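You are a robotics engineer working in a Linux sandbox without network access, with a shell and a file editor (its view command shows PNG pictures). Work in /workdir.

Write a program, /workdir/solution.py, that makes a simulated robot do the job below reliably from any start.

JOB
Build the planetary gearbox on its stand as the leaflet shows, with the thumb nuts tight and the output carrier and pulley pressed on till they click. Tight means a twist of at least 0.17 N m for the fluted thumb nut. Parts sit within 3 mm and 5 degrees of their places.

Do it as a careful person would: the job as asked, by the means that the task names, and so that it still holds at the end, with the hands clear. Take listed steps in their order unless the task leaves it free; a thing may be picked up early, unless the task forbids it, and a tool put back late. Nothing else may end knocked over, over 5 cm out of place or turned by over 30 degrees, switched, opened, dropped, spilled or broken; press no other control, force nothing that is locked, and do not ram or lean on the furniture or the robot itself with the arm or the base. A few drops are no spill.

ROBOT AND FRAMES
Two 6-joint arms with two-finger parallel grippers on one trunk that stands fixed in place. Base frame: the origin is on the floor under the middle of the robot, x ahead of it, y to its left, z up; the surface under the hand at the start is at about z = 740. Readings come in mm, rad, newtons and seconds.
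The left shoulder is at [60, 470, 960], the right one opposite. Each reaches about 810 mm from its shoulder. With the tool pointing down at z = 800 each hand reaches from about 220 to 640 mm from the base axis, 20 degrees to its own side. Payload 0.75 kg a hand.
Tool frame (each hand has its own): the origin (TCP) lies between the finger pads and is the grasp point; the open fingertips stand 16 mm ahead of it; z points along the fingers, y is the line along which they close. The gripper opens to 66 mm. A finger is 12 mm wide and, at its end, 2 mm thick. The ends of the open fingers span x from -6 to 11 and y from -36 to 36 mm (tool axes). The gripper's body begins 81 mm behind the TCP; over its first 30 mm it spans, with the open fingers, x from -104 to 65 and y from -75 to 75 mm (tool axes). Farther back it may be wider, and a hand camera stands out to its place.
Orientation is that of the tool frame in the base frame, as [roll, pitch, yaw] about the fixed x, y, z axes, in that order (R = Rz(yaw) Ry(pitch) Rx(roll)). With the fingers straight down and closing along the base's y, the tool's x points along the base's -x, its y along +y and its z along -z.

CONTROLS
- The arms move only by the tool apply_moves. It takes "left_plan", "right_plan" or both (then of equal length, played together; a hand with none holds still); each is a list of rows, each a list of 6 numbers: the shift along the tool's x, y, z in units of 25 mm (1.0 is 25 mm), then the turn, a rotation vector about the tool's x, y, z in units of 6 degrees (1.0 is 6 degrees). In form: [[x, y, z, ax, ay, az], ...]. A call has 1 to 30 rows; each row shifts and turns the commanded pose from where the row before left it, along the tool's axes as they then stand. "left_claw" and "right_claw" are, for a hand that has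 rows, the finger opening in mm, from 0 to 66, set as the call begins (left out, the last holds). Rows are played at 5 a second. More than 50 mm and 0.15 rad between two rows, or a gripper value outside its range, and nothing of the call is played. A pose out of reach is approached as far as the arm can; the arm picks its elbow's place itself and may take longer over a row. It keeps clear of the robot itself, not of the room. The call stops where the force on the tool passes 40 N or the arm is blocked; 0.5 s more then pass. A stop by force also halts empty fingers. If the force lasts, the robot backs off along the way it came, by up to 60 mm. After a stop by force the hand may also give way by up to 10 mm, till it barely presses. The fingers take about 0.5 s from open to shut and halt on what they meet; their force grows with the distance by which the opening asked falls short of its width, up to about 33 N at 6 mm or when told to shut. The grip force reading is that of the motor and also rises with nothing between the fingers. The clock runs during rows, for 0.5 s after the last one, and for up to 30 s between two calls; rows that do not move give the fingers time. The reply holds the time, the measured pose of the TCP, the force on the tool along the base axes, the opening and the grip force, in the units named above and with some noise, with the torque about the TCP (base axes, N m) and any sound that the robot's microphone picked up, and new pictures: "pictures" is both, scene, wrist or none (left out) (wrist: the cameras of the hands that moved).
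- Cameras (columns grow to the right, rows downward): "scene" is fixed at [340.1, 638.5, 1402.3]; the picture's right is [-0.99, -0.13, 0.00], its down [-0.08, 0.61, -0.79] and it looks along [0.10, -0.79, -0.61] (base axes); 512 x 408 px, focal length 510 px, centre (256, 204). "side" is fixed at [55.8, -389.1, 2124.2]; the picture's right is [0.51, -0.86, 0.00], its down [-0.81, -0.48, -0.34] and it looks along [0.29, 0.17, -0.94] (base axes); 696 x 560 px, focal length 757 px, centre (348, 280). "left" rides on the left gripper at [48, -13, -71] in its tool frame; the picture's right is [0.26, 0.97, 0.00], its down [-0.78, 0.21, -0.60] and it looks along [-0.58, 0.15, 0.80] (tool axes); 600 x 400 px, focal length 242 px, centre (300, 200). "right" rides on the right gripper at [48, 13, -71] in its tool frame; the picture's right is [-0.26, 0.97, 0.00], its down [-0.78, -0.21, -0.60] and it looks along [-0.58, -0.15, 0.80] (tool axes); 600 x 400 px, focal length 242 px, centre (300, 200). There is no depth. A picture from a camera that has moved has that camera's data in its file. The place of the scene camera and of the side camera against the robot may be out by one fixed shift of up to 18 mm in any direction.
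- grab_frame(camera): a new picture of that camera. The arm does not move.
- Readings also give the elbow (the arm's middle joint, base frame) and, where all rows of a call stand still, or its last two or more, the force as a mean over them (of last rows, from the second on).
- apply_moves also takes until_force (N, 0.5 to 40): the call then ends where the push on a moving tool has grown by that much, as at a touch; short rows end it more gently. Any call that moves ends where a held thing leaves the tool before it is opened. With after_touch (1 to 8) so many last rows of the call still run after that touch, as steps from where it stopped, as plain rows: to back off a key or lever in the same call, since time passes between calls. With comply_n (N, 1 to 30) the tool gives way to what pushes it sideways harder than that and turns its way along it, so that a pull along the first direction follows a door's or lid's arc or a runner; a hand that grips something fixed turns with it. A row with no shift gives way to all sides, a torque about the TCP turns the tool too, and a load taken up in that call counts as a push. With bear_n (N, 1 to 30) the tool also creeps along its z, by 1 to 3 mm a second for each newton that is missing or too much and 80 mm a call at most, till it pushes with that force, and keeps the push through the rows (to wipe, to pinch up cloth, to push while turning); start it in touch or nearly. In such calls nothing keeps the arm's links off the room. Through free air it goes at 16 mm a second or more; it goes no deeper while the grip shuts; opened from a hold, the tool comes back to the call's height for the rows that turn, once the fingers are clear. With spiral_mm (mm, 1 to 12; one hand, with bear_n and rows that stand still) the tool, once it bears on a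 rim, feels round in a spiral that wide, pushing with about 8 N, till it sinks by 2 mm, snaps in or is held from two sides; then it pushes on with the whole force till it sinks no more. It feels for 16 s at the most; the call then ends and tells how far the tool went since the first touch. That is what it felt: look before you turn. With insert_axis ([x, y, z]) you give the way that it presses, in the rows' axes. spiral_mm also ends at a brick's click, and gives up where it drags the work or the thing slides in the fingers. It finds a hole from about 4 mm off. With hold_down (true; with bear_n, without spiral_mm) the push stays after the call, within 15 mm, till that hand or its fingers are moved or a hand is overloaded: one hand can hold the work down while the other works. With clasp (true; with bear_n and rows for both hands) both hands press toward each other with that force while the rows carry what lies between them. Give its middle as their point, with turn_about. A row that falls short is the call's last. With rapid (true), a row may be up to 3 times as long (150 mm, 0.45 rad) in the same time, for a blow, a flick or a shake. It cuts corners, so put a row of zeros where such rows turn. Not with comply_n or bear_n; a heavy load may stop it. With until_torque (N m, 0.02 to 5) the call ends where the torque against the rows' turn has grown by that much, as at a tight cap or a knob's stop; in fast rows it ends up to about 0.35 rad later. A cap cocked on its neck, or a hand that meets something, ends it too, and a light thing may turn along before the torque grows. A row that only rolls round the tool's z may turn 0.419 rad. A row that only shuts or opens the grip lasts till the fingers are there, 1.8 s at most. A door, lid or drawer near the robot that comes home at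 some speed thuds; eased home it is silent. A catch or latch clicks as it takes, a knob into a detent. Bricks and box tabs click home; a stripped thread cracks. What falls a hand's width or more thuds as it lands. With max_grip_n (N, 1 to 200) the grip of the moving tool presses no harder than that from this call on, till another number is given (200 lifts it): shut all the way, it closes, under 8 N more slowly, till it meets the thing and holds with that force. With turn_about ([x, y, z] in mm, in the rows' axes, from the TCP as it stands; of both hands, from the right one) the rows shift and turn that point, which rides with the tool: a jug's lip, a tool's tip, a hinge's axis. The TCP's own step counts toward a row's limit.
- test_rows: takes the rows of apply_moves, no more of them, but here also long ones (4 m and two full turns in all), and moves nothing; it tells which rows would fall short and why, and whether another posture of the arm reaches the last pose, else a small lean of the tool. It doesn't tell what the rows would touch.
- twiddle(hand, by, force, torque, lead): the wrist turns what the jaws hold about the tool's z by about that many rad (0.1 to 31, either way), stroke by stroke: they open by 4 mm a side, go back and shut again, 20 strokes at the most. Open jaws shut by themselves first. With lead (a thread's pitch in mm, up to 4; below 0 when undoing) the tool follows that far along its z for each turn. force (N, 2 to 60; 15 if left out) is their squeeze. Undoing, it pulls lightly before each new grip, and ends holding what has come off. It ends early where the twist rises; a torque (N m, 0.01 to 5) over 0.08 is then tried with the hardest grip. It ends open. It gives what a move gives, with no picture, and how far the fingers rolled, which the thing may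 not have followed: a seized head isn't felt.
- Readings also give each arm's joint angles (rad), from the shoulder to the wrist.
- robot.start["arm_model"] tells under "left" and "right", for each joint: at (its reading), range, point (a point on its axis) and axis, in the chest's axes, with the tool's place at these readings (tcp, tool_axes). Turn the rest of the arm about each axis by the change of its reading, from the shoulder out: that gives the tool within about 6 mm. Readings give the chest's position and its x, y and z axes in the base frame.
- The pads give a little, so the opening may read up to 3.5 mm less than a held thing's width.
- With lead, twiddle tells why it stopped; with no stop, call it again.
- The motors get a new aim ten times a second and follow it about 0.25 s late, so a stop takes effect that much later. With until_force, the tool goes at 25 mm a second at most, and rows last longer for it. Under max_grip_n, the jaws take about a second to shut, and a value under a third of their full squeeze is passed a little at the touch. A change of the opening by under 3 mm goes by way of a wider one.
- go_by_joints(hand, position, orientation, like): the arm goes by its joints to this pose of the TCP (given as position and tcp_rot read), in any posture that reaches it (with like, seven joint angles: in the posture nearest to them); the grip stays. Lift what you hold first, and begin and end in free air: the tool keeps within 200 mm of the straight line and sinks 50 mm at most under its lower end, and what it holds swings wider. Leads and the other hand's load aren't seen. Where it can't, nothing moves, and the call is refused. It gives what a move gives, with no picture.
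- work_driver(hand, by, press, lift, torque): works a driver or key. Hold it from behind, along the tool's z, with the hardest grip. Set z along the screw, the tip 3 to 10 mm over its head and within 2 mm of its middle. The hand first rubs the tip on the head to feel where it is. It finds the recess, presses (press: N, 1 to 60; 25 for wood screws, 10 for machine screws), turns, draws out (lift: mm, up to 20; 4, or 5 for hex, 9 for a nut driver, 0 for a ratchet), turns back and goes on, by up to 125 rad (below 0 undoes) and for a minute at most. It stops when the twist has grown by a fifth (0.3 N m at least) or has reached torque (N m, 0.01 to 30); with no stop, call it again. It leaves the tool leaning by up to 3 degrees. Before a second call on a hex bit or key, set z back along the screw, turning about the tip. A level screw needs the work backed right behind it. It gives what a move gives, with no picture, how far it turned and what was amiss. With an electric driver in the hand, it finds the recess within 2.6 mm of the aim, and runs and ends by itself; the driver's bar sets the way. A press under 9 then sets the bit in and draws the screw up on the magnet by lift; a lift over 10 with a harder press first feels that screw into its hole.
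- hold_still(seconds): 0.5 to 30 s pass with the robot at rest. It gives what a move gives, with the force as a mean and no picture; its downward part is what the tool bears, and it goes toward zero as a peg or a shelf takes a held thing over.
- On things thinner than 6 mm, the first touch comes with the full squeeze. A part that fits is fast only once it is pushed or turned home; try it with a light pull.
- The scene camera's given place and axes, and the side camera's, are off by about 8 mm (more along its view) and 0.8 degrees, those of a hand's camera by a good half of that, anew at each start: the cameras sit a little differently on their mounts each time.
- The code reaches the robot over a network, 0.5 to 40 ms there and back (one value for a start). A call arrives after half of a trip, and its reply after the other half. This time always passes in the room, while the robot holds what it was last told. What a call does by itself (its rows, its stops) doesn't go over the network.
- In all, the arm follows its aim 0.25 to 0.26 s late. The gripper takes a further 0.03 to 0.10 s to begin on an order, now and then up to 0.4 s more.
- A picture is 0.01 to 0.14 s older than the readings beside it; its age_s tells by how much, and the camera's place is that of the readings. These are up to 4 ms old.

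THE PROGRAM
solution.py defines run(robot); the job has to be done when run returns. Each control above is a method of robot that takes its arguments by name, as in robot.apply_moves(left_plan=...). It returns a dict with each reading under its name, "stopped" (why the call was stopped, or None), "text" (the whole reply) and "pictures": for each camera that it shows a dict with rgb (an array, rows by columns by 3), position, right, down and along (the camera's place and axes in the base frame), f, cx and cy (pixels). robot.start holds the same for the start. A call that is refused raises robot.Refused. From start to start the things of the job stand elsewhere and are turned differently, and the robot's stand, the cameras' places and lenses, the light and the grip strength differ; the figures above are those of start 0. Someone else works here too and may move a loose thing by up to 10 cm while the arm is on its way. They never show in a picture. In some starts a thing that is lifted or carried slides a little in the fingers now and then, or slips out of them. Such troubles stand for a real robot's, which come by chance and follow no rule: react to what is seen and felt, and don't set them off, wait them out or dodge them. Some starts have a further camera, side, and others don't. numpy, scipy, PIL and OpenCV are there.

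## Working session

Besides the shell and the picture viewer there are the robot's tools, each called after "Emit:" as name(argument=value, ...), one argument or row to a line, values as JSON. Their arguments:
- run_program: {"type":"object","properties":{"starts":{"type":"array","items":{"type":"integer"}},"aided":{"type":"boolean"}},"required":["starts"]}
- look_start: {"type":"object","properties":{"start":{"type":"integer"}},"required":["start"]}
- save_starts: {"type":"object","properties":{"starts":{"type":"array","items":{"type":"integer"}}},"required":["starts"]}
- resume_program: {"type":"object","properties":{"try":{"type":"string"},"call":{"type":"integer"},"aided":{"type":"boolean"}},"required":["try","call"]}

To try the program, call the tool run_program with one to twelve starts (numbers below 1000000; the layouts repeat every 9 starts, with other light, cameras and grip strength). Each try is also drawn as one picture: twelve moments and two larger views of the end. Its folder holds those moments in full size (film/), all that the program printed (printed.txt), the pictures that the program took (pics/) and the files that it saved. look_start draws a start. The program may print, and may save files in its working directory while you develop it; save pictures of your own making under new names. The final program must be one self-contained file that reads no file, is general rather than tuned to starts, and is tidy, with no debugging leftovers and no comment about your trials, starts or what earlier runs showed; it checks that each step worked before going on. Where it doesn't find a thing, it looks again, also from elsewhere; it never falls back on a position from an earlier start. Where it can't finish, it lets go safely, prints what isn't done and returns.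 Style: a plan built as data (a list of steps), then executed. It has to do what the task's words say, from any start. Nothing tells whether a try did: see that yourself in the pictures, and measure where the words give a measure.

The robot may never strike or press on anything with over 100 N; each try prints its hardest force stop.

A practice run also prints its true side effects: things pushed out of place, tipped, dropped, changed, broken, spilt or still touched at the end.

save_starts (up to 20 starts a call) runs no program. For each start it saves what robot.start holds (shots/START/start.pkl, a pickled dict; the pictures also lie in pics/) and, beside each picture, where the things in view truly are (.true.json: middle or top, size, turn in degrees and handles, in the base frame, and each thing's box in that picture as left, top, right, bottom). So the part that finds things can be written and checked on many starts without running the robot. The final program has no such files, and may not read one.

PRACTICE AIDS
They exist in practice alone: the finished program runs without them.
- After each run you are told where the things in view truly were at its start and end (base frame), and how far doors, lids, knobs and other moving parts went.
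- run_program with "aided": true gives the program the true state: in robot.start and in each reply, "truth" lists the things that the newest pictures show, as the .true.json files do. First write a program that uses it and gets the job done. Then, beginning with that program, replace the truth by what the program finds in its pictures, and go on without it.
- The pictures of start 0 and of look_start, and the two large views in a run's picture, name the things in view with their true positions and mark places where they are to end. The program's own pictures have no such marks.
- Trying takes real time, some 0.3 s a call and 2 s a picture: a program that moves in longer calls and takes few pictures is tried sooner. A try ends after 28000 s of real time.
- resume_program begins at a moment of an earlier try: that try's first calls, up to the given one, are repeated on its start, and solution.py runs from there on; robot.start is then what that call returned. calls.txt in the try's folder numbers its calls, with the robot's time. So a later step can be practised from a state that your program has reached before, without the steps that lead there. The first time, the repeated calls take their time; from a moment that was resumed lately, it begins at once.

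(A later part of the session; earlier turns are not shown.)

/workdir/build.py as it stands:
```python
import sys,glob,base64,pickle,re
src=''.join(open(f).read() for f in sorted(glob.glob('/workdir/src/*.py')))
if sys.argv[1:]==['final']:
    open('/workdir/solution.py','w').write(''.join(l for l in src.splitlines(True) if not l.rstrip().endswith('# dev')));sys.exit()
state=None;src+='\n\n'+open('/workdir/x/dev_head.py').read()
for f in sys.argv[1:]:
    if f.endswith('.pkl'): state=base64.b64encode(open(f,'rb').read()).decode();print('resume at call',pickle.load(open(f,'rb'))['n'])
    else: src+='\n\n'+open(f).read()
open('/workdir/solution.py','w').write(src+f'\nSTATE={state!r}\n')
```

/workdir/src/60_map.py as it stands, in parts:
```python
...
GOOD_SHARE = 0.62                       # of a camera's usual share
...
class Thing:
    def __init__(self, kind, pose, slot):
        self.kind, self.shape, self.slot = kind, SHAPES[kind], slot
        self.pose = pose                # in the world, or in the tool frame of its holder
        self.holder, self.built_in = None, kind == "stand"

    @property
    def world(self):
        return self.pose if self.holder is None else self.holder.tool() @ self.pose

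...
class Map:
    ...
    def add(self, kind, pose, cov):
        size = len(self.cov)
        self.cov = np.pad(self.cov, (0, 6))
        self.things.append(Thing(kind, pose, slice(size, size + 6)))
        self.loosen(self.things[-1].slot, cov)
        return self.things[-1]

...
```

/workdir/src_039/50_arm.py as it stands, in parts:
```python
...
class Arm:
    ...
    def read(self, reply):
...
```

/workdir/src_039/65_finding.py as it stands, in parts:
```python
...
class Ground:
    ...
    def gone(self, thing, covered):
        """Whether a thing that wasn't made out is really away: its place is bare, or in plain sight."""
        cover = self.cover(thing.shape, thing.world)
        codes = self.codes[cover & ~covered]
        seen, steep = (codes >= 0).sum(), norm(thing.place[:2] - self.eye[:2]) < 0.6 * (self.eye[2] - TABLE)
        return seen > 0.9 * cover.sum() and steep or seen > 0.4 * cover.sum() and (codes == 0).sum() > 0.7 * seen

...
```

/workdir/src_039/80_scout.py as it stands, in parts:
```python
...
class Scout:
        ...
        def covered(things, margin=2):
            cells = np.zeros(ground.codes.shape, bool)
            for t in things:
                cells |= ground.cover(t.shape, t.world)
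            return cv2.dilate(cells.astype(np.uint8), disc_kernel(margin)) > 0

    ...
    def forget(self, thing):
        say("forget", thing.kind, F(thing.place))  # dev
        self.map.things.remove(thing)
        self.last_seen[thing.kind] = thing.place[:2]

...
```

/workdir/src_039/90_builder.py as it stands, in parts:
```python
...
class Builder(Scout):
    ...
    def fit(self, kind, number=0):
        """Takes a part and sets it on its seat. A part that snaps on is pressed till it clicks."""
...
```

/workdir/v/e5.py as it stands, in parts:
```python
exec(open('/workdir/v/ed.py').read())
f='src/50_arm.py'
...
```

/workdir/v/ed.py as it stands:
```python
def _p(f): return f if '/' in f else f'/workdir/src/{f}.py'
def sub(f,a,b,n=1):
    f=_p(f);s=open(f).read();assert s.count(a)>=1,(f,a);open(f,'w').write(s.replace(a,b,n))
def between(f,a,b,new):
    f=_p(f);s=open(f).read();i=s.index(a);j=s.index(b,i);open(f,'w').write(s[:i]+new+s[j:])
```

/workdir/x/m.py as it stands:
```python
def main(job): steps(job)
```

```bash
cd /workdir && cat src/65_finding.py src/80_scout.py
```

```text
# ---------------------------------------------------------------- finding things by colour and outline

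# Log ratios of red to green and of green to blue, less those of the table.
COLOURS = {"table": (0, 0), "grey": (-0.11, -0.27), "blue": (-0.42, -0.7), "green": (-0.5, 0.15),
           "orange": (0.38, 0.22), "amber": (0.58, 0.75), "red": (0.62, -0.14), "yellow": (0.05, 0.46)}
FAMILIES = [("grey",), ("blue",), ("green",), ("orange", "amber", "red"), ("yellow",)]
COLOUR_OF = {"ring": "blue", "bridge": "green", "planet": "orange", "collar": "red", "sun": "yellow"}
TELLTALES = {"nut": (("yellow", "orange"), 0.008), "collar": (("red",), 0.15)}      # colours, and their least share
COUNTS = {kind: {"planet": 4, "nut": 3}.get(kind, 1) for kind in SHAPES}


def codes_of(names):
    return [list(COLOURS).index(name) for name in names]


def family_of(kind):
    return next(family for family in FAMILIES if COLOUR_OF.get(kind, "grey") in family)


def disc_kernel(radius):
    return cv2.getStructuringElement(cv2.MORPH_ELLIPSE, (2 * radius + 1,) * 2)


def filled(mask):
    """The mask with its cracks closed and its holes filled."""
    mask = cv2.morphologyEx(mask.astype(np.uint8), cv2.MORPH_CLOSE, disc_kernel(2))
    return cv2.drawContours(mask, cv2.findContours(mask, cv2.RETR_EXTERNAL, cv2.CHAIN_APPROX_SIMPLE)[0], -1, 1, cv2.FILLED)


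class Ground:
    """A picture laid out on the table's plane, as a grid of colour codes: 0 for the table, -1 where unseen."""
    STEP, CELLS = 1.25, 480

    def __init__(self, view):
        self.eye = view.pose[:3, 3]
        self.corner = self.eye[:2] - self.STEP * self.CELLS / 2
        points = self.points(np.moveaxis(np.indices((self.CELLS,) * 2), 0, -1))
        coarse = points[1::3, 1::3]
        seen = view.clear(coarse.reshape(-1, 3)).reshape(coarse.shape[:2])
        seen &= norm(coarse - self.eye) < 1.65 * (self.eye[2] - TABLE)
        seen = cv2.erode(np.kron(seen, np.ones((3, 3), np.uint8)), disc_kernel(3)) > 0
        logs = np.log(cv2.GaussianBlur(view.sample(view.rgb, view.project(points)).astype(np.float32), (0, 0), 0.8) + 4)
        tint, self.light = -np.diff(logs, axis=-1), logs.mean(-1)
        self.codes = np.full(seen.shape, -1)
        if seen.sum() < 500:
            return
        usual = np.median(tint[seen], axis=0)
        plain = (seen & (norm(tint - usual) < 0.1)).astype(np.float32)
        weight = cv2.blur(plain, (61, 61))[..., None]
        tint -= (cv2.blur(tint * plain[..., None], (61, 61)) + 0.02 * usual) / (weight + 0.02)
        self.codes[seen] = norm(tint[seen][:, None] - np.array(list(COLOURS.values()))).argmin(1)
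        self.codes[seen & (self.codes == 0) & (self.light < np.median(self.light[seen]) - 0.9)] = 1

    def points(self, cells):
        xy = self.corner + self.STEP * np.asarray(cells, float)
        return np.concatenate([xy, np.full(xy.shape[:-1] + (1,), TABLE)], -1)

    def cells(self, points):
        """The cells that these points hide. Those beyond the grid fall on its border."""
        scale = (self.eye[2] - TABLE) / np.maximum(self.eye[2] - points[..., 2:], 10)
        xy = self.eye[:2] + (points[..., :2] - self.eye[:2]) * scale
        return tuple(np.moveaxis(np.clip(np.round((xy - self.corner) / self.STEP).astype(int), 0, self.CELLS - 1), -1, 0))

    def heights(self, shape, T):
        """For each cell, the height at which the line of sight meets a shape at T, or 0."""
        points, heights = carry(T, shape.cloud[::2]), np.zeros(self.codes.shape, np.float32)
        np.maximum.at(heights, self.cells(points), points[:, 2])
        return cv2.morphologyEx(heights, cv2.MORPH_CLOSE, disc_kernel(2))

    def cover(self, shape, T):
        """The cells that a shape at T hides, with those that show through it."""
        mask = np.zeros(self.codes.shape, np.uint8)
        mask[self.cells(carry(T, shape.cloud[::2]))] = 1
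        return np.pad(filled(mask[1:-1, 1:-1]), 1) > 0

    def evidence(self, kind, things):
        """For each cell: 1 if it has this kind's colour and nothing known explains that, -1 if it has another colour
        that is explained. Also the height under which the cell tells nothing."""
        heights = [self.heights(thing.shape, thing.world) for thing in things]
        roof = np.max(heights, 0)
        explained = (self.codes == 0) & (cv2.erode(roof, disc_kernel(2)) == 0)     # bare metal mirrors the table
        for thing, own in zip(things, heights):
            showing, alike = (own > 0) & (own == roof), np.isin(self.codes, codes_of(family_of(thing.kind)))
            if (showing & alike).any() and thing.kind not in COLOUR_OF:
                alike &= abs(self.light - np.median(self.light[showing & alike])) < 0.45
            explained |= alike & (cv2.dilate(showing.astype(np.uint8), disc_kernel(1)) > 0)
        new = cv2.morphologyEx((~explained).astype(np.uint8), cv2.MORPH_OPEN, np.ones((3, 3)))
        return np.where(np.isin(self.codes, codes_of(family_of(kind))), new, new - 1.0), np.where(self.codes < 0, np.inf, roof)

    def gone(self, thing, covered):
        """Whether a thing that wasn't made out is really away: its place is bare, or in plain sight."""
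        cover = self.cover(thing.shape, thing.world)
        codes = self.codes[cover & ~covered]
        seen, steep = (codes >= 0).sum(), norm(thing.place[:2] - self.eye[:2]) < 0.6 * (self.eye[2] - TABLE)
        return seen > 0.9 * cover.sum() and steep or seen > 0.4 * cover.sum() and (codes == 0).sum() > 0.7 * seen

    def chart(self, clutter, known, loose):
        """Enters what this picture shows of bare table (0) and of unknown things (1) in the terrain's grid.
        What was unknown where a loose part now stands becomes unseen (-1)."""
        marks = cv2.morphologyEx(((self.codes > 0) & ~known).astype(np.uint8), cv2.MORPH_OPEN, disc_kernel(3)) + np.uint8(1)
        marks[(self.codes < 0) | known] = 0
        marks[loose] = 3
        offset = self.corner - Terrain.CORNER
        marks = cv2.warpAffine(marks, np.array([[self.STEP, 0, offset[1]], [0, self.STEP, offset[0]]]), clutter.shape[::-1],
                               flags=cv2.INTER_NEAREST)
        clutter[:] = np.choose(marks, [clutter, 0, 1, -abs(clutter)])

    def blobs(self, known):
        """The patches of one colour outside the known cells, largest first, each with its family of colours."""
        found = []
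        for family in FAMILIES:
            mask = cv2.morphologyEx(filled(np.isin(self.codes, codes_of(family)) & ~known), cv2.MORPH_OPEN, disc_kernel(2))
            count, labels, stats, _ = cv2.connectedComponentsWithStats(mask)
            found += [(stats[k, 4], family, labels == k) for k in range(1, count) if 60 < stats[k, 4] < 22000]
        return [blob[1:] for blob in sorted(found, key=lambda blob: -blob[0])]

    def may_be(self, shape, blob):
        return 0.4 < blob.sum() * self.STEP ** 2 / (0.36 * len(shape.relief)) < 4.5

    def overlap(self, blob, cover):
        cover = cover & (self.codes >= 0)
        return (blob & cover).sum() / max((blob | cover).sum(), 1)

    def lay(self, shape, blob, stance_):
        """The shape's pose, in this stance and at each of some yaws, that centres its cover on the blob."""
        middle = self.points(np.argwhere(blob).mean(0))
        yaws = np.arange(0, shape.period - 0.01, min(rad(15), shape.period / 3)) if shape.period else [0.0]
        for yaw in yaws:
            T = upright(*middle, yaw) @ stance_
            for _ in range(2):
                cells = np.argwhere(self.cover(shape, T))
                if len(cells):
                    T = shifted(T, 0.9 * (middle - self.points(cells.mean(0))))
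            yield self.overlap(blob, self.cover(shape, T)), T


def recognise(world, view, ground, blob, kinds):
    """The kind and pose of the part that fills a blob, or None."""
    best_score, best = 0, None
    grown = [cv2.dilate(blob.astype(np.uint8), disc_kernel(r)) > 0 for r in (4, 10)]
    around_it = ground.codes[grown[1] & ~grown[0]]
    if (around_it == 0).sum() < 0.35 * (around_it >= 0).sum():
        return None
    for kind in kinds:
        shape, (names, least) = SHAPES[kind], TELLTALES.get(kind, ((), 0))
        if np.isin(ground.codes[blob], codes_of(names)).mean() < least:
            continue
        if not ground.may_be(shape, blob):
            continue
        for overlap, T in sorted(ground.lay(shape, blob, np.eye(4)), key=lambda laid: -laid[0])[:4]:
            if overlap < 0.45:
                break
            doubt = variances(3, 3, 0.05, 0.001, 0.001, 0.12) + world.doubt(view, T)
            fit = match(view, shape, T, doubt, world.in_the_way(view, T, shape), yaw_guesses(shape, 0.12), 8)
            if fit is not None and fit.share > 0.78 * view.arm.usual_share and fit.count > 25:
                overlap = ground.overlap(blob, ground.cover(shape, fit.pose))
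                if overlap > 0.55 and fit.share + 0.5 * overlap > best_score:
                    best_score, best = fit.share + 0.5 * overlap, (kind, upright(*fit.pose[:2, 3], TABLE, yaw_of(fit.pose)))
    return best


# ---------------------------------------------------------------- looking about

VIEWPOINTS = [(x, y) for y in (-40, -180, -320, -460, 70, 210) for x in (290, 420, 550)]
PARKING = {"left": (350, 340), "right": (340, -420)}
WORK_AREA = (TRUNK_X + 50, WALL_Y + 15), (780, 320)
STIRRED = variances(0.2, 0.2, 0.1, 0.002, 0.002, 0.04)
LOCATED = variances(2, 2, 2, 0.06, 0.06, 0.1)


class Unfinished(Exception):
    """The job can't go on."""


class Scout:
    """Keeps the map of the table up to date with the hands' cameras."""

    def __init__(self, robot):
        self.arms = [Arm(robot, side) for side in ("left", "right")]
        self.map, self.clutter = Map(self.arms), np.full(Terrain.SIZE, -1, np.int8)
        self.wanted, self.last_seen, self.view = ["stand"], {}, None
        self.fallen, self.suspects = {}, []     # likely poses of the parts that fell, and other spots where they may be
        self.letdowns = []                      # places where a part seemed to lie, but no hand could take it

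    @property
    def stand(self):
        return self.map.all("stand")[0]

    def missing(self):
        return [kind for kind in self.wanted if len(self.map.all(kind)) < COUNTS[kind]]

    def terrain(self, but=None):
        points = [carry(t.world, t.shape.relief if t.built_in else t.shape.cloud) for t in self.map.things if t is not but]
        return Terrain(np.vstack(points), self.clutter)

    def stir(self, times=1):
        """Allows for the parts on the stand having been jogged."""
        for thing in self.map.things:
            if thing.built_in and thing is not self.stand:
                self.map.shake(thing, times * STIRRED)

    def photograph(self, arm):
        arm.rest(pictures="wrist")
        self.view = View(arm)
        if arm.mount is None:
            arm.mount, _ = find_mount(self.view)

    def look(self, arm, scan=False):
        """Takes a picture and learns from it. Returns the things that were made out in it."""
        self.photograph(arm)
        return self.study(self.view, scan)

    def study(self, view, scan=False, near=False):
        """A scan also forgets what has gone, and takes in what is new."""
        self.map.begin(view)
        things = sorted(self.map.things, key=lambda t: (not t.built_in, t.holder is None, -t.shape.radius))
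        fits = {t: self.map.sight(view, t, near) for t in things if self.map.in_view(view, t)}
        seen = {t for t, fit in fits.items() if fit is not None and fit.good}
        say("look", view.arm.side, *(f"{t.kind[:3]}{'*' * bool(t.holder)}:{f.share:.2f}/{f.surprise:.1f}" for t, f in fits.items() if f), "jit", F(self.map.jitter[:3]))  # dev
        if scan:
            self.scan(view, seen, [t for t in fits if t not in seen and t.loose])
        return seen

    def scan(self, view, seen, doubtful):
        ground = Ground(view)

        def covered(things, margin=2):
            cells = np.zeros(ground.codes.shape, bool)
            for t in things:
                cells |= ground.cover(t.shape, t.world)
            return cv2.dilate(cells.astype(np.uint8), disc_kernel(margin)) > 0

        for thing in doubtful:
            if ground.gone(thing, covered(t for t in self.map.things if t is not thing and (t in seen or t.holder))):
                self.forget(thing)
        for family, blob in ground.blobs(covered(self.map.things)) if self.missing() else ():
            kinds = [kind for kind in SHAPES if family_of(kind) == family]
            found = recognise(self.map, view, ground, blob, kinds) if set(kinds) & set(self.missing()) else None
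            if found is None or found[0] in self.fallen or found[0] not in self.missing():
                spot = ground.points(np.argwhere(blob).mean(0))[:2]
                if ((WORK_AREA[0] < spot) & (spot < WORK_AREA[1])).all():
                    self.suspects += [(kind, spot) for kind in kinds if kind in self.fallen and ground.may_be(SHAPES[kind], blob)]
            else:
                kind, pose = found
                for twin in self.map.all(kind):
                    if twin not in seen and twin.loose and norm(twin.place - pose[:3, 3]) < 28:
                        self.forget(twin)
                thing = self.map.add(kind, pose, NEW_FOUND)
                fit = self.map.sight(view, thing, near=True)
                say("found", kind, F(thing.place), F(deg(yaw_of(thing.pose))), fit and round(fit.share, 2))  # dev
                if fit is not None and fit.good:
                    seen.add(thing)
                else:
                    self.map.things.remove(thing)
        if not self.fallen:
            ground.chart(self.clutter, covered(self.map.things, 5), covered((t for t in seen if t.loose), 5))

    def forget(self, thing):
        say("forget", thing.kind, F(thing.place))  # dev
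        self.map.things.remove(thing)
        self.last_seen[thing.kind] = thing.place[:2]

    def lose(self, thing, *likely):
        """Notes that a part may have fallen, and may now lie any way up. It may be at one of the likely poses."""
        thing.pose, thing.holder, thing.built_in = thing.world, None, False
        self.fallen[thing.kind] = [thing.pose, *likely]
        if thing in self.map.things:
            self.forget(thing)

    def chart_bare(self, thing):
        """Notes that there is bare table under a thing."""
        x, y = (thing.place[:2] - Terrain.CORNER).astype(int)
        cv2.circle(self.clutter, (int(y), int(x)), int(thing.shape.radius) + 15, 0, cv2.FILLED)

    def free_spots(self, thing, terrain):
        """Some spots of bare table with room for the thing: near to it, and in good reach of both hands."""
        room = cv2.distanceTransform(((terrain.grown[0] < TABLE) & (self.clutter == 0)).astype(np.uint8), cv2.DIST_L2, 5)
        free, spots = 10 * np.argwhere(room[::10, ::10] > thing.shape.radius + 14) + Terrain.CORNER, []
        free = free[((free > np.add(WORK_AREA[0], (150, 130))) & (free < np.subtract(WORK_AREA[1], 90))).all(1)]
        for near, count in ((thing.place[:2], 4), ((420, 0.4 * thing.place[1]), 9)):
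            for spot in sorted(free, key=lambda spot: norm(spot - near)):
                if len(spots) < count and all(norm(spot - other) > 55 for other in spots):
                    spots.append(spot)
        return spots

    def over(self, arm, spot, side=0):
        """A good pose for the hand at cruising height over a spot, or None. Side 0 faces ahead, side 1 faces away."""
        tip = np.r_[spot, CRUISE]
        headings = sorted(arm.bearing(tip) + rad(np.array([-42, -27, 27, 42])), key=abs, reverse=bool(side))
        poses = [leaning(tip + [ahead, 0, 0], heading, rad(42)) for ahead in (0, 35, 70) for heading in headings]
        return next((T for T in poses if to_spare(arm.solve(T)).min() > 0.08 and not arm.cramped(arm.solve(T))), None)

    def go(self, arm, goal, **options):
        """Takes a hand to a pose at cruising height, with the other hand out of its way."""
        other = self.arms[arm is self.arms[0]]
        if norm(stance(other.tool())[0][:2] - PARKING[other.side]) > 40:
            other.travel(self.over(other, PARKING[other.side]))
        arm.travel(goal, **options)

    def search(self, done, promise):
        """Looks from the most promising viewpoint and the next, and then from their other side, till done."""
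        for side in (0, 1):
            spots = list(VIEWPOINTS)
            while spots and not done():
                spots.sort(key=promise)
                spot = spots.pop()
                arm = self.arms[spot[1] < 30]
                pose = self.over(arm, spot, side)
                if pose is not None:
                    self.go(arm, pose, claw=OPEN)
                    self.look(arm, scan=True)
        return done()

    def unseen(self, spot):
        """How much of the table ahead of a viewpoint has not been seen yet."""
        x, y = np.array(spot) - Terrain.CORNER
        return (self.clutter[x:x + 210, y - 110:y + 110] < 0).sum()

    def survey(self):
        """Finds the stand, learns from several pictures of it how each arm is bent, and then finds the parts."""
        if not self.search(lambda: not self.missing(), lambda spot: -norm(np.subtract(spot, (420, 0)))):
            raise Unfinished("the stand was not found")
        views = []
        for arm, way in zip(self.arms[::-1], (-1, 1)):
            for back, aside, side in ((150, 10, 0), (60, 60, 0), (60, 60, 1), (130, 90, 1)):
                pose = self.over(arm, self.stand.place[:2] + [-back, way * aside], side)
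                if pose is not None:
                    self.go(arm, pose)
                    self.look(arm)
                    views.append(self.view)
        for _ in range(3):
            self.map.doubt_everything()
            for view in views:
                self.study(view, near=True)
            self.stand.pose = max((self.stand.pose @ upright(0, 0, 0, rad(turn)) for turn in (0, 90, 180, 270)),
                                  key=lambda T: agreement(views, self.stand.shape, T))
        self.wanted, self.clutter[:] = list(COUNTS), -1
        for view in views:
            self.study(view, scan=True)
        self.search(lambda: not self.missing(), self.unseen)

    def vantages(self, points, heights, count):
        """Hands and poses, with the tips at one of these heights, that show some points well and from all sides."""
        middle, terrain, options = points.mean(0), self.terrain(), []
        around_it = [(t.shape, inv(t.world)) for t in self.map.things if norm(t.place - middle) < 160]
        for arm, height, turn, lean, back, aside in product(self.arms, heights, rad([-70, -35, 8, 35, 70]), rad([18, 32, 46]),
                                                            (-0.45, -0.1, 0.25, 0.6), (-0.6, 0, 0.6)):
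            heading, scale = arm.bearing(middle) + turn, height + 95 - middle[2]
            T = leaning(np.r_[middle[:2], height] - scale * rot_z(heading) @ [back, aside, 0], heading, lean)
            way_up, local = carry(T, arm.eye()[:3, 3]) - middle, carry(inv(T @ arm.eye()), points)
            if unit(way_up)[2] > 0.7 and rating(arm, T, [OPEN], terrain)[0] > 9:
                shown = (abs(local[:, :2]) < [1.0, 0.7] * local[:, 2:]).all(1)
                shown &= ~fingers_hide(carry(inv(T), points), arm.eye()[:3, 3], OPEN, margin=5)
                for shape, back_to in around_it:
                    shown &= ~shape.hides(carry(back_to, points), carry(back_to, middle + way_up))
                options.append((2 * shown.mean() - norm(way_up) / 150, unit(way_up), arm, T))
        chosen = []

        def worth(option):
            novelty = min([angle_between(option[1], other[1]) for other in chosen], default=0)
            return option[0] + 2 * min(novelty, 0.75) + 0.2 * any(option[2] is other[2] for other in chosen)

        while options and len(chosen) < count:
            chosen.append(max(options, key=worth))
        return sorted((option[2:] for option in chosen), key=lambda pair: (pair[0].side, stance(pair[1])[1]))

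    def tour(self, points, heights, count):
        """Takes so many pictures of some points."""
        views = []
        for arm, T in self.vantages(points, heights, count):
            self.go(arm, at_cruise(T), claw=OPEN)
            if carry(T, TIP)[2] < CRUISE - 5:
                arm.line(T)
            self.look(arm, scan=True)
            views.append(self.view)
            say("VIEW", arm.side, F(carry(T, TIP), 0), F(deg(stance(T)[1:]), 0))  # dev
            arm.rise()
        return views

    def examine(self, kind, spot, within):
        """Looks for a fallen part within so many mm of a spot, first from afar and then from close by.
        Returns the Guess and the pictures."""
        shape, hints = SHAPES[kind], [T for T in self.fallen[kind] if norm(T[:2, 3] - spot) < within]
        area = [np.r_[spot, TABLE + 0.4 * within] + rot_z(a) @ [0.6 * within, 0, 0] for a in range(6)]
        views = self.tour(np.array(area), [CRUISE], 3 + int(within / 40))
        guess = Locator(self.map, views, kind, spot).locate(within, hints)
        say("FAR", kind, F(spot, 0), self.told(kind, guess))  # dev
        if guess.score > 0.1:
            heights = np.minimum(shape.heights(guess.pose)[1] + np.array([22, 50, 85]), CRUISE)
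            views = views[::2] + self.tour(carry(guess.pose, shape.cloud[::len(shape.cloud) // 40]), heights, 3)
            guess = Locator(self.map, views, kind, carry(guess.pose, shape.middle)[:2]).locate(shape.radius, [guess.pose])
            say("CLOSE", kind, self.told(kind, guess))  # dev
            if sum(norm(guess.pose[:3, 3] - place) < 25 for place in self.letdowns) > 1:
                guess = NO_GUESS
        return guess, views

    def hunt(self, kind):
        """Finds a fallen part: where it fell, or at one of the patches of its colour that nothing else explains."""
        fell_at, tried, results = self.fallen[kind][0][:2, 3], [], []

        def best():
            """The best score so far, against what these cameras usually give."""
            return max((guess.score for guess, _ in results), default=0) / np.mean([arm.usual_share for arm in self.arms])

        def found():
            while best() < 1.04:
                spots = [spot for k, spot in self.suspects if k == kind and all(norm(spot - other) > 25 for other in tried)]
                if not spots or len(tried) > 9:
                    break
                tried.append(min(spots, key=lambda spot: norm(spot - fell_at)))
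                results.append(self.examine(kind, tried[-1], 42 + SHAPES[kind].radius / 2))
            return best() > 0.88

        self.suspects = []
        self.stir(times=9)
        if norm(fell_at - self.stand.place[:2]) < 110:
            results.append(self.examine(kind, self.stand.place[:2], 100))
        else:
            self.suspects.append((kind, fell_at))
        self.search(found, lambda spot: -norm(np.add(spot, (70, 0)) - fell_at))
        if best() < 0.72:
            raise Unfinished(f"the {kind} was not found again within reach")
        guess, views = max(results, key=lambda result: result[0].score)
        del self.fallen[kind]
        return self.enter(kind, guess.pose, views)

    def enter(self, kind, pose, views):
        """Puts a part that has been located on the map."""
        thing = self.map.add(kind, SHAPES[kind].face_up(pose), LOCATED)
        if thing.standing:
            self.map.put(thing, upright(*thing.place[:2], TABLE, yaw_of(thing.pose)), np.minimum(LOCATED, NEW_FOUND))
        for view in views:
            self.study(view)
        say("ENTER", kind, self.told(kind, Guess(0, 0, thing.pose)))  # dev
        return thing

    def find(self, kind):
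        """A part of this kind that has fallen, or else the loose one that lies nearest to the stand."""
        loose = lambda: [t for t in self.map.all(kind) if t.loose]
        last = self.last_seen.get(kind, self.stand.place[:2])
        if kind not in self.fallen and not self.search(loose, lambda spot: -norm(np.add(spot, (70, 0)) - last)):
            self.fallen[kind] = [upright(*last, TABLE)]
        if kind in self.fallen:
            return self.hunt(kind)
        return min(loose(), key=lambda t: (t.standing, norm(t.place - self.stand.place)))
```

```bash
cd /workdir && grep -n -E "found|forget|MISHAP|PICK|GAP|ENTER|FAR|CLOSE" runs/039_start105/notes.txt | cut -c1-150 | head -40; grep -n "car:" runs/039_start105/notes.txt | head -24 | sed -E 's/^([0-9]+):[0-9.]* *look (left|right).*(car:[0-9./]+).*/\1 \2 \3/' | tr '\n' ';'
```

```text
2:[5] found stand 583.7 -36.5 740.0 0.4 0.75
36:[22] found motor 468.6 21.6 740.0 63.1 0.73
37:[22] found carrier 588.8 -310.3 740.0 29.8 0.53
38:[22] found planet 562.5 -172.2 740.0 -1.7 0.75
39:[22] found sun 512.1 -108.8 740.0 15.0 0.71
40:[22] found collar 500.5 -253.1 740.0 -12.6 0.77
41:[22] found planet 483.6 -298.8 740.0 15.8 0.74
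43:[22] found ring 688.7 136.5 740.0 106.9 0.71
44:[22] found bridge 668.7 -136.2 740.0 95.2 0.68
45:[22] found planet 456.1 -136.5 740.0 12.3 0.7
47:[22] found planet 438.5 -225.7 740.0 24.4 0.68
49:[22] found pulley 410.9 -293.9 740.0 -6.0 0.69
55:[25] found nut 573.3 -395.1 740.0 27.6 0.77
57:[27] found nut 761.1 -297.2 740.0 37.8 0.69
58:[27] found nut 673.2 -367.2 740.0 5.8 0.77
59:[27] found bearing 706.3 -299.6 740.0 10.6 0.69
96:[120] PICK motor right 33.1 38.0 roll -0.1 4.8 21.8 7.3
99:[126] forget motor 468.6 21.3 740.1
100:[126] MISHAP it was not where it had been seen
103:[129] found motor 415.4 77.1 740.0 55.0 0.71
104:[129] PICK motor right 25.0 42.0 roll -0.0 4.8 21.8 7.5
127:[170] PICK ring left -13.2 42.0 roll -0.0 9.4 26.4 12.1
138:[200] forget ring 441.6 -3.0 740.7
147:[210] FAR ring 442 -3 score 0.91/0.74 at 435 3 751 tilt 0
154:[223] CLOSE ring score 0.96/0.72 at 435 3 751 tilt 0
160:[223] ENTER ring score 0.00/0.00 at 435 3 751 tilt 0
161:[223] PICK ring right -19.1 38.0 roll -0.0 9.4 26.4 11.2
183:[284] PICK carrier right -40.6 38.0 roll -0.0 6.8 23.8 12.4
187:[295] GAP 0.0
188:[296] forget carrier 587.9 -309.5 740.4
189:[296] MISHAP the fingers did not close on it
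192:[299] found output 587.8 -309.3 740.0 29.3 0.75
201:[307] FAR carrier 588 -309 score 0.21/0.48 at 582 -305 755 tilt 0
208:[320] CLOSE carrier score 0.23/0.47 at 582 -305 755 tilt 0
228:[352] FAR carrier 466 139 score 1.02/0.71 at 457 139 755 tilt 0
235:[366] CLOSE carrier score 1.05/0.70 at 457 139 755 tilt 0
241:[366] ENTER carrier score 0.00/0.00 at 457 139 755 tilt 0
242:[366] PICK carrier right 33.2 50.0 roll 0.0 6.8 23.8 6.2
266:[415] PICK sun right -10.0 46.0 roll 0.0 14.6 31.6 9.3
288:[457] PICK planet right 3.2 38.0 roll 0.0 14.6 31.6 8.9
42:[22] look right sta:0.72/1.1 car:0.44/1.5 mot:0.75/1.0 pla:0.70/1.0 sun:0.69/1.4 jit 0.0 0.0 -0.1;46:[22] look right sta:0.73/0.4 bri:0.69/0.4 car:0.50/1.5 mot:0.73/1.6 pla:0.67/1.3 sun:0.70/2.1 pla:0.76/0.7 pla:0.69/1.2 col:0.75/0.4 jit 0.1 0.0 -0.1;50:[22] look left sta:0.76/0.7 bri:0.75/0.6 car:0.48/1.4 mot:0.60/2.2 pul:0.73/1.3 pla:0.76/1.5 sun:0.74/1.7 pla:0.75/0.9 pla:0.73/1.2 pla:0.76/0.5 col:0.76/0.6 jit -0.1 0.1 -0.1;51:[22] look left sta:0.75/0.9 bri:0.70/0.4 rin:0.71/1.1 car:0.47/2.2 mot:0.77/1.8 pla:0.74/0.5 sun:0.78/0.6 pla:0.79/0.6 jit -0.0 -0.0 0.1;54:[25] look right car:0.48/1.4 pla:0.64/2.8 jit 0.0 0.0 -0.0;56:[27] look right bri:0.74/1.1 car:0.73/2.2 pul:0.72/1.2 pla:0.73/2.2 nut:0.76/3.4 col:0.78/0.5 jit 0.1 0.2 -0.2;61:[33] look right sta:0.75/0.4 rin:0.68/1.1 car:0.53/1.1 mot:0.73/1.6 pla:0.76/2.0 sun:0.73/0.7 col:0.77/1.0 jit 0.1 0.1 0.0;63:[38] look left sta:0.75/1.1 bri:0.71/0.5 rin:0.74/0.9 car:0.46/1.9 mot:0.74/2.1 jit -0.0 0.2 0.1;64:[41] look right sta:0.74/1.0 bri:0.65/0.3 rin:0.70/1.2 car:0.44/1.5 pul:0.69/2.4 pla:0.67/1.5 sun:0.69/0.7 pla:0.71/0.3 pla:0.66/0.6 bea:0.62/2.6 nut:0.74/1.6 nut:0.73/1.0 col:0.76/0.9 jit -0.3 0.1 -0.2;65:[43] look right sta:0.73/1.0 bri:0.69/0.6 car:0.47/1.7 mot:0.74/1.2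 pla:0.73/1.1 sun:0.72/0.4 pla:0.71/1.1 pla:0.69/0.8 pla:0.66/1.1 nut:0.74/1.6 col:0.76/0.2 jit -0.1 -0.1 -0.2;66:[46] look left sta:0.75/1.5 bri:0.73/0.4 car:0.49/1.7 mot:0.77/1.6 pul:0.69/1.6 pla:0.75/1.6 sun:0.76/0.9 pla:0.74/2.3 pla:0.73/0.5 pla:0.74/1.0 col:0.77/0.9 jit 0.2 -0.2 -0.0;67:[49] look right sta:0.73/0.7 bri:0.73/0.7 car:0.46/3.5 mot:0.73/1.5 pul:0.76/2.1 pla:0.73/1.2 sun:0.74/0.6 pla:0.70/0.6 pla:0.72/0.7 nut:0.73/0.7 col:0.75/0.6 jit 0.0 0.2 -0.3;68:[51] look right sta:0.73/0.7 bri:0.70/0.5 car:0.56/2.7 pul:0.69/3.0 pla:0.66/1.0 pla:0.76/1.1 pla:0.72/1.2 bea:0.66/1.6 nut:0.73/0.7 nut:0.75/2.4 nut:0.76/0.5 col:0.78/0.6 jit 0.1 0.1 -0.1;71:[60] look right car:0.48/1.1 pul:0.67/1.7 pla:0.75/4.1 pla:0.77/1.7 pla:0.74/0.8 col:0.77/1.0 jit 0.1 0.0 -0.1;75:[71] look right bri:0.73/1.0 car:0.46/2.9 pul:0.67/2.1 pla:0.71/1.2 bea:0.70/1.8 nut:0.76/1.1 nut:0.76/0.8 jit 0.0 0.1 0.1;81:[89] look right sta:0.74/0.7 bri:0.68/0.7 car:0.52/0.6 mot:0.74/0.7 pul:0.69/1.9 pla:0.67/1.4 sun:0.72/0.6 pla:0.68/0.6 pla:0.75/0.6 pla:0.69/0.4 nut:0.72/1.9 col:0.73/0.6 jit 0.1 -0.0 -0.2;84:[96] look right car:0.47/1.6 pul:0.72/2.1 pla:0.74/3.2 sun:0.75/1.4 pla:0.67/2.0 pla:0.74/0.5 pla:0.71/0.7 bea:0.62/2.0 nut:0.72/1.2 col:0.78/1.0 jit -0.2 0.0 -0.1;85:[98] look right sta:0.73/1.0 bri:0.67/0.7 car:0.57/1.7 mot:0.74/1.2 pul:0.71/0.7 pla:0.73/0.8 sun:0.75/0.6 pla:0.68/1.4 pla:0.74/0.7 bea:0.67/0.8 nut:0.69/0.9 nut:0.75/2.2 col:0.77/0.4 jit 0.1 -0.0 -0.0;87:[102] look right car:0.48/1.1 pul:0.65/1.2 pla:0.75/2.7 pla:0.77/1.2 pla:0.75/1.0 col:0.77/0.9 jit 0.1 0.1 0.1;90:[111] look right car:0.65/0.3 pla:0.74/2.2 bea:0.47/1.3 nut:0.74/0.8 nut:0.75/1.0 nut:0.79/0.2 col:0.77/0.4 jit 0.0 0.0 -0.2;91:[113] look right car:0.47/0.8 pla:0.66/1.0 nut:0.76/2.0 jit -0.0 -0.2 0.0;92:[115] look right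 bri:0.73/0.9 car:0.40/2.3 pul:0.68/0.7 bea:0.69/1.2 nut:0.76/0.9 nut:0.75/1.2 jit 0.0 -0.0 0.0;134:[188] look left sta:0.75/0.7 mot:0.78/0.9 rin*:0.70/0.7 bri:0.73/0.3 car:0.52/2.2 pul:0.72/1.1 pla:0.71/0.4 pla:0.75/1.9 pla:0.67/0.8 nut:0.75/2.9 col:0.73/0.5 jit 0.1 0.0 0.2;145:[210] look left sta:0.76/1.0 mot:0.75/0.6 bri:0.74/0.6 car:0.45/1.6 pla:0.76/0.7 sun:0.75/0.4 nut:0.73/1.2 jit 0.0 0.1 -0.1;
```

```bash
cd /workdir && cat runs/03[5-9]*/notes.txt | awk '$2=="found"{print $3,$NF}' | sort -k2,2n | head -30 | tr '\n' ';'; echo; cat runs/03[5-9]*/notes.txt | awk '$2=="found"' | wc -l; grep -n "usual_share" src/* | head -20
```

```text
pulley 0.32;collar 0.33;pulley 0.38;bearing 0.45;bearing 0.46;pulley 0.46;collar 0.48;planet 0.48;pulley 0.49;bridge 0.5;planet 0.5;pulley 0.5;bearing 0.51;collar 0.51;planet 0.51;pulley 0.51;pulley 0.51;collar 0.52;planet 0.52;planet 0.52;planet 0.52;pulley 0.52;pulley 0.52;sun 0.52;bearing 0.53;bearing 0.53;bridge 0.53;carrier 0.53;collar 0.53;collar 0.53;
1013
src/50_arm.py:74:        self.usual_share = 0.66         # of a part's edges, this hand's camera makes out so many
src/60_map.py:120:        if stayed is not None and stayed.share > 0.9 * view.arm.usual_share and stayed.surprise < 3:
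src/60_map.py:124:        if thing.holder is not None and (stayed is None or stayed.share < GOOD_SHARE * view.arm.usual_share):
src/60_map.py:130:        if moved is None or moved.share < max(GOOD_SHARE * view.arm.usual_share, to_beat):
src/60_map.py:148:        fit.good = fit.share > GOOD_SHARE * view.arm.usual_share and fit.count > 20 and fit.surprise < 6
src/60_map.py:150:            view.arm.usual_share += 0.03 * (fit.share - view.arm.usual_share)
src/65_finding.py:157:            if fit is not None and fit.share > 0.78 * view.arm.usual_share and fit.count > 25:
src/80_scout.py:244:            return max((guess.score for guess, _ in results), default=0) / np.mean([arm.usual_share for arm in self.arms])
```

```bash
cd /workdir && cat > v/med.py <<'EOF'
import glob,re,numpy as np
rows=[]
for d in sorted(glob.glob('runs/03[5-9]*')):
    try: L=open(d+'/notes.txt').read().splitlines()
    except: continue
    us={'left':.66,'right':.66};S={};done=set();worst={}
    for l in L:
        w=l.split()
        if len(w)<3: continue
        if w[1]=='PICK': done.add(w[2][:3])
        if w[1]=='found': S[w[2][:3]]=[]
        if w[1]=='look':
            for k,st,sh,su in re.findall(r'([a-z]{3})(\*?):([0-9.]+)/([0-9.]+)',l):
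                sh=float(sh);u=us[w[2]]
                if k in S and k not in done and k not in('pla','nut','sta'):
                    S[k].append(sh/u)
                    if len(S[k])>3: worst[k]=min(worst.get(k,9),np.median(S[k]))
                if sh>.62*u and float(su)<6: us[w[2]]+=.03*(sh-u)
    rows+=[(v,d[5:],k) for k,v in worst.items()]
for r in sorted(rows)[:14]: print(f'{r[0]:.2f}',*r[1:])
print(len(rows))
EOF
python3 v/med.py
```

```text
0.68 039_start105 car
0.69 039_start100 bea
0.78 036_start6 bea
0.79 037_start32 col
0.80 039_start111 rin
0.82 035_start4 bea
0.84 037_start32 sun
0.84 038_start45 bea
0.85 036_start8 bri
0.85 039_start104 bea
0.85 037_start31 bea
0.86 038_start40 bea
0.86 036_start3 bea
0.86 037_start35 pul
500
```

```bash
cd /workdir && cat > /tmp/e.py <<'EOF'
exec(open('/workdir/v/ed.py').read())
sub('60_map','''        self.holder, self.built_in = None, kind == "stand"
''','''        self.holder, self.built_in = None, kind == "stand"
        self.shares = []                # how well it has fitted the pictures; 1 is usual
''')
sub('60_map','''    @property
    def place(self):
        return self.world[:3, 3]
''','''    @property
    def mistaken(self):
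        """Whether it keeps fitting so poorly that it may be another part."""
        return len(self.shares) > 3 and np.median(self.shares) < 0.75

    @property
    def place(self):
        return self.world[:3, 3]
''')
sub('60_map','''        fit.good = fit.share > GOOD_SHARE * view.arm.usual_share and fit.count > 20 and fit.surprise < 6
''','''        thing.shares.append(fit.share / view.arm.usual_share)
        fit.good = thing.shares[-1] > GOOD_SHARE and fit.count > 20 and fit.surprise < 6
''')
sub('80_scout','''            if ground.gone(thing, covered(t for t in self.map.things if t is not thing and (t in seen or t.holder))):
                self.forget(thing)
''','''            others = covered(t for t in self.map.things if t is not thing and (t in seen or t.holder))
            if thing.standing and thing.mistaken or ground.gone(thing, others):
                self.forget(thing)
''')
EOF
python3 /tmp/e.py; cat src/50_arm.py
```

```text
# ---------------------------------------------------------------- an arm

UPPER_ARM, ELBOW_OFFSET, FOREARM, HAND = np.hypot(300, 60), np.arctan2(60, 300), 300.0, 199.7
LOWEST = np.array([-3.0, -1.75, ELBOW_OFFSET + 0.26, -2.95, -1.75, -2.95])
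HIGHEST = np.array([3.0, 1.19, 3.0, 2.95, 2.1, 2.95])
STRAIGHT_WRIST = 0.2
SAG = np.array([0, -0.016, -0.002, 0, 0, 0])              # aim less joint angle, in the middle of the play
PLAY = np.array([0.0015, 0.014, 0.005, 0.002, 0.002, 0.002])
NO_LAG = np.zeros(6)
CRUISE = TABLE + 165                                      # the fingertips' height over everything on the table
TRUNK_X, WALL_Y = 150.0, -615.0                           # the arms keep ahead of the one and to the left of the other


def chain(q):
    """The tool pose as seen from the shoulder, and the axis and a point of each joint."""
    turret = rot_z(q[0])
    forearm = turret @ rot_y(q[1] + q[2])
    wrist = forearm @ rot_z(q[3])
    tool = wrist @ rot_y(q[4]) @ rot_z(q[5])
    elbow = UPPER_ARM * (turret @ rot_y(q[1] + ELBOW_OFFSET))[:, 2]
    centre = elbow + FOREARM * forearm[:, 2]
    axes = np.array([UP, turret[:, 1], turret[:, 1], forearm[:, 2], wrist[:, 1], tool[:, 2]])
    return frame(centre + HAND * tool[:, 2], tool), axes, np.array([0 * UP, 0 * UP, elbow, centre, centre, centre])


def joints_for(T):
    """The inverse of chain, with the elbow up and the forearm always rolled to the same side."""
    centre = T[:3, 3] - HAND * T[:3, 2]
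    span = norm(centre)
    bend = np.arccos(np.clip((span ** 2 - UPPER_ARM ** 2 - FOREARM ** 2) / (2 * UPPER_ARM * FOREARM), -1, 1))
    q0, q2 = np.arctan2(centre[1], centre[0]), bend + ELBOW_OFFSET
    q1 = np.arccos(centre[2] / span) - np.arctan2(FOREARM * np.sin(bend), UPPER_ARM + FOREARM * np.cos(bend)) - ELBOW_OFFSET
    M = (rot_z(q0) @ rot_y(q1 + q2)).T @ T[:3, :3]
    way = 1 if M[1, 2] > 0 else -1
    return np.array([q0, q1, q2, np.arctan2(way * M[1, 2], way * M[0, 2]), way * np.arccos(np.clip(M[2, 2], -1, 1)),
                     np.arctan2(way * M[2, 1], -way * M[2, 0])])


def nearest_twin(q, near):
    """Of the two wrist postures that give the same pose, the one nearer to a given one."""
    twins = near + wrap(np.array([q, q + [0, 0, 0, np.pi, -2 * q[4], np.pi]]) - near)
    return twins[norm(twins - near).argmin()]


def jacobian(q, point=np.zeros(3)):
    """How a point of the tool shifts and turns (base axes) with each joint."""
    T, axes, places = chain(q)
    return np.r_[np.cross(axes, carry(T, point) - places).T, axes.T]


def to_spare(q):
    """How far each joint is from its limits, and the wrist from being straight."""
    spare = np.minimum(q - LOWEST, HIGHEST - q)
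    spare[4] = min(spare[4], abs(q[4]) - STRAIGHT_WRIST)
    return spare


class Mishap(Exception):
    """This attempt has failed, but another may work."""


class Arm:
    """One arm: its readings, what it was last told, and how it truly differs from its readings."""
    # The spread of self.errors: joint offsets, droop of four joints, the shoulder's place, the camera's mount.
    SPREAD = np.r_[[0.04] * 6, [0.02] * 4, 2, 2, 4, [0.4] * 3, [0.003] * 3]

    def __init__(self, robot, side):
        self.robot, self.side = robot, side
        self.signs = np.array([-1, 1, 1, -1, 1, -1]) if side == "left" else np.ones(6)
        self.shoulder = np.array(robot.start["chest position"]) + [60, 470 if side == "left" else -470, 0]
        self.errors, self.mount, self.play = np.zeros(len(self.SPREAD)), None, np.zeros(6)
        self.usual_share = 0.66         # of a part's edges, this hand's camera makes out so many
        self.sounds = []
        self.load = np.zeros((0, 3))    # points of what it carries
        self.read(robot.start)
        self.aim = self.q

    # ---- geometry

    def nominal(self, q):
        return shifted(chain(q)[0], self.shoulder)

    def bent(self, q, errors):
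        """By how much the links stand off from the joint readings."""
        T, axes, places = chain(q)
        levers = np.cross(axes[1:5], carry(T, [0, 0, -100]) - places[1:5])[:, 2] / 1000
        return errors[:6] + np.r_[0, errors[6:10] * levers, 0]

    def tool(self, q=None, errors=None):
        q, errors = self.q if q is None else q, self.errors if errors is None else errors
        return shifted(self.nominal(q + self.bent(q, errors)), errors[10:13])

    def eye(self, errors=None):
        return self.mount @ from_twist((self.errors if errors is None else errors)[13:])

    def solve(self, T, near=None):
        """The joint readings for a tool pose: in the usual posture, or with the wrist as near as can be to a given one."""
        q = joints_for(shifted(T, -self.shoulder - self.errors[10:13]))
        q = q if near is None else nearest_twin(q, near)
        return q - self.bent(q, self.errors)

    def bearing(self, point):
        return np.arctan2(point[1] - self.shoulder[1], point[0] - self.shoulder[0])

    def wrist_side(self, T):
        """To which side, 0 or 1, the wrist is bent at this pose."""
        return int(self.solve(T)[4] > 0)

    def bends_over(self, T):
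        return self.wrist_side(T) != (self.q[4] > 0)

    def cramped(self, q):
        """Whether the arm would come too near to the robot's trunk, to its own shoulder or to the wall."""
        T, _, places = chain(q)
        outline, (elbow, wrist) = carry(T, OUTLINE) + self.shoulder, places[2:4] + self.shoulder
        return (min(elbow[1] - 60, wrist[1] - 50, outline[:, 1].min() - 15) < WALL_Y or outline[:, 0].min() < TRUNK_X
                or wrist[0] < TRUNK_X + 75 and wrist[2] < self.shoulder[2] + 35
                or norm(outline[:, :2] - self.shoulder[:2]).min() < 140)

    # ---- talking to the robot

    def read(self, reply):
        get = lambda name: np.array(reply[f"{self.side}_{name}"], float)
        q = get("joint angles")[[0, 1, 3, 4, 5, 6]] * self.signs
        T, told = self.nominal(q), Rotation.from_euler("xyz", get("tcp_rot"))
        miss = np.r_[get("position") - T[:3, 3], (told * Rotation.from_matrix(T[:3, :3].T)).as_rotvec(), np.zeros(6)]
        weights = 1 / np.r_[[0.07] * 3, [0.0005] * 9]
        self.q = q + np.linalg.lstsq(np.r_[jacobian(q), np.eye(6)] * weights[:, None], miss * weights, rcond=None)[0]
        self.force = get("mean force" if f"{self.side}_mean force" in reply else "contact_force")
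        self.torque, self.gap, self.reply = get("torque"), float(get("finger_gap")), reply
        if reply.get("heard"):
            self.sounds.append(str(reply["heard"]))

    def push(self):
        """How hard the tool bears down, going by the shoulder's torque, in which friction shows least."""
        J = jacobian(self.q)[:, 1]
        return J @ np.r_[self.force, 1000 * self.torque] / J[2]

    def twist(self, point):
        """The torque that the tool bears about the upright through a point."""
        return self.torque[2] + np.cross(self.tool()[:3, 3] - point, self.force)[2] / 1000

    def heard(self, *words):
        return any(word in sound for word in words for sound in self.sounds)

    def note_aim(self, aim):
        self.play = np.clip(self.play + (aim - self.aim) / PLAY, -1, 1)
        self.aim = aim

    def send(self, aims, claw=None, **options):
        """Plays these joint aims as rows, after the fingers have moved. Returns whether all of them were played."""
        rows, last = [self.aim] * (claw is not None), self.aim
        for aim in np.clip(aims, LOWEST - 0.13, HIGHEST + 0.1):
            speed = np.max([abs(jacobian(q) @ (aim - last)) for q in np.linspace(last, aim, 5)], 0)
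            count = int(max(norm(speed[:3]) / 40, norm(speed[3:]) / 0.12, abs(aim - last).max() / 0.2)) + 1
            rows += list(np.linspace(last, aim, count + 1)[1:])
            last = aim
        if claw is not None:
            options[self.side + "_claw"] = float(np.clip(claw, 0, OPEN))
        for part in np.array_split(rows, (len(rows) + 29) // 30):
            poses = [self.nominal(q) for q in (self.aim, *part)]
            plan = [(to_twist(inv(a) @ b) / np.repeat([25, rad(6)], 3)).tolist() for a, b in zip(poses, poses[1:])]
            self.read(self.robot.apply_moves(**{self.side + "_plan": plan}, **options))
            for aim in part:
                self.note_aim(aim)
            if self.reply.get("heard"): say("HEARD", self.reply.get("heard"))  # dev
            stopped = self.reply["stopped"] or "short" in self.reply["text"]
            if stopped:
                say("STOP", self.side, self.reply["stopped"], [l[-70:] for l in self.reply["text"].split("\n") if "short" in l], F(self.q, 2))  # dev
                self.note_aim(self.q)
            if len(self.load) and self.gap < EMPTY:
                self.unload()
                raise Mishap("it has slipped out of the fingers")
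            if stopped:
                return False
        return True

    def unload(self):
        self.load = np.zeros((0, 3))

    def rest(self, rows=2, **options):
        return self.send([self.aim] * rows, **options)

    # ---- motion

    def lag(self):
        """The shift and turn (base axes) by which the tool trails its aim, beyond the usual sag and play."""
        aimed, got = chain(self.aim - SAG - PLAY * self.play)[0], chain(self.q)[0]
        return np.r_[aimed[:3, 3] - got[:3, 3], to_twist(aimed @ inv(got))[3:]]

    def follow(self, goals, lag=None, **options):
        """Goes through these joint angles, allowing for play, and for the lag that there is now unless one is given."""
        ahead, aims, play = from_twist(self.lag() if lag is None else lag), [], self.play
        for q, step in zip(goals, np.diff([self.q, *goals], axis=0)):
            play = np.clip(play + step / 0.002, -1, 1)
            if lag is not NO_LAG:
                T = chain(q)[0]
                q = nearest_twin(joints_for(frame(T[:3, 3] + ahead[:3, 3], ahead[:3, :3] @ T[:3, :3])), q)
            aims.append(q + SAG + PLAY * play)
        return self.send(aims, **options)

    def relax(self, lag):
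        """Stops pushing against whatever the tool touches, given the lag that it had in free air."""
        self.follow([self.q] * 2, lag)

    def line(self, goal, step=25.0, **options):
        start = self.tool()
        turn, shift = to_twist(inv(start) @ goal)[3:], goal[:3, 3] - start[:3, 3]
        count = int(max(norm(shift) / step, norm(turn) / 0.1)) + 1
        path = [self.q]
        for t in np.linspace(0, 1, count + 1)[1:]:
            path.append(self.solve(shifted(start @ from_twist(np.r_[0, 0, 0, turn * t]), shift * t), path[-1]))
        return self.follow(path[1:], **options)

    def too_low(self, T):
        """By how much the gripper at T, or its load, is too low to pass over everything on the table."""
        lowest = [carry(T, points)[:, 2].min(initial=np.inf) for points in (gripper_skin(self.gap), self.load)]
        return max(0, CRUISE - 5 - lowest[0], CRUISE - 48 - lowest[1])

    def rise(self):
        for _ in range(3):
            short = self.too_low(self.tool())
            if short < 10 or self.line(shifted(self.tool(), UP * (short + 5))):
                break

    def bend_elbow(self):
        """Rows can't tell a straight elbow which way to bend."""
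        q = self.q + [0, -0.45, 0.7, 0, -0.25, 0]
        T = self.nominal(q)
        self.read(self.robot.go_by_joints(hand=self.side, position=T[:3, 3].tolist(),
                                          orientation=Rotation.from_matrix(T[:3, :3]).as_euler("xyz").tolist(),
                                          like=np.insert(q * self.signs, 2, 0).tolist()))
        self.note_aim(q)
        say("BEND", F(q, 3), "got", F(self.q, 3), self.reply["text"][:300])  # dev

    def travel(self, goal, **options):
        """Goes by the joints from one pose at cruising height to another, without dipping between them.
        The forearm only rolls while the wrist is bent. Where the wrist is straight the arm may falter, and goes on."""
        for _ in range(6):
            if self.q[2] < ELBOW_OFFSET + 0.12:
                self.bend_elbow()
            end = self.solve(shifted(goal, UP * self.too_low(goal)))
            path = np.linspace(self.q, end, int(max(abs(end - self.q) / [0.06, 0.06, 0.1, 0.15, 0.08, 0.15])) + 2)[1:]
            rolls = np.cumsum(np.r_[abs(path[:-1, 4]) > STRAIGHT_WRIST, 1])
            path[:, 3::2] = self.q[3::2] + (rolls / rolls[-1])[:, None] * (end - self.q)[3::2]
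            for q in path[:-1]:
                T = self.tool(q)
                q[1] -= self.too_low(T) / norm(T[:2, 3] - self.shoulder[:2])
            if self.follow(path, NO_LAG, **options):
                return

    def nudge(self, shift, turn=np.zeros(3), point=TIP, **options):
        """One small move of a point of the tool, which leaves the sticky shoulder alone where that will do."""
        weights = 1 / np.array([0.15, 0.15, 0.6, 0.007, 0.007, 0.007])
        J, want = jacobian(self.q, point) * weights[:, None], np.r_[shift, turn] * weights

        def best(free):
            A = J * free
            dq = np.linalg.solve(A.T @ A + np.eye(6) / 0.05 ** 2, A.T @ want)
            return dq, norm(A @ dq - want)

        dq, _ = best(np.ones(6))
        if dq[1] * self.play[1] < 0.8 * abs(dq[1]):
            spared, miss = best(np.array([1, 0, 1, 1, 1, 1]))
            dq = spared if miss < 1.5 else dq
        way = np.sign(dq) * (abs(dq) > 0.0003)
        return self.send([self.aim + dq + 0.75 * PLAY * (way - self.play * abs(way))] * 2, **options)

    def miss(self, goal, point=TIP):
        """The shift of the point and the turn that would bring the tool to the goal."""
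        T = self.tool()
        return carry(goal, point) - carry(T, point), Rotation.from_matrix(goal[:3, :3] @ T[:3, :3].T).as_rotvec()

    def settle(self, goal, across=0.5, upward=1.0, point=TIP, tries=8):
        """Nudges the tool till it is this near to the goal."""
        for _ in range(tries):
            shift, turn = self.miss(goal, point)
            if norm(shift[:2]) < across and abs(shift[2]) < upward and norm(turn) < 0.02:
                return True
            self.nudge(0.85 * shift, 0.85 * turn, point)
        return False
```

```bash
cd /workdir && ./py build.py x/m.py && python3 -c "import ast;ast.parse(open('/workdir/solution.py').read())"
```

```text
(no output)
```

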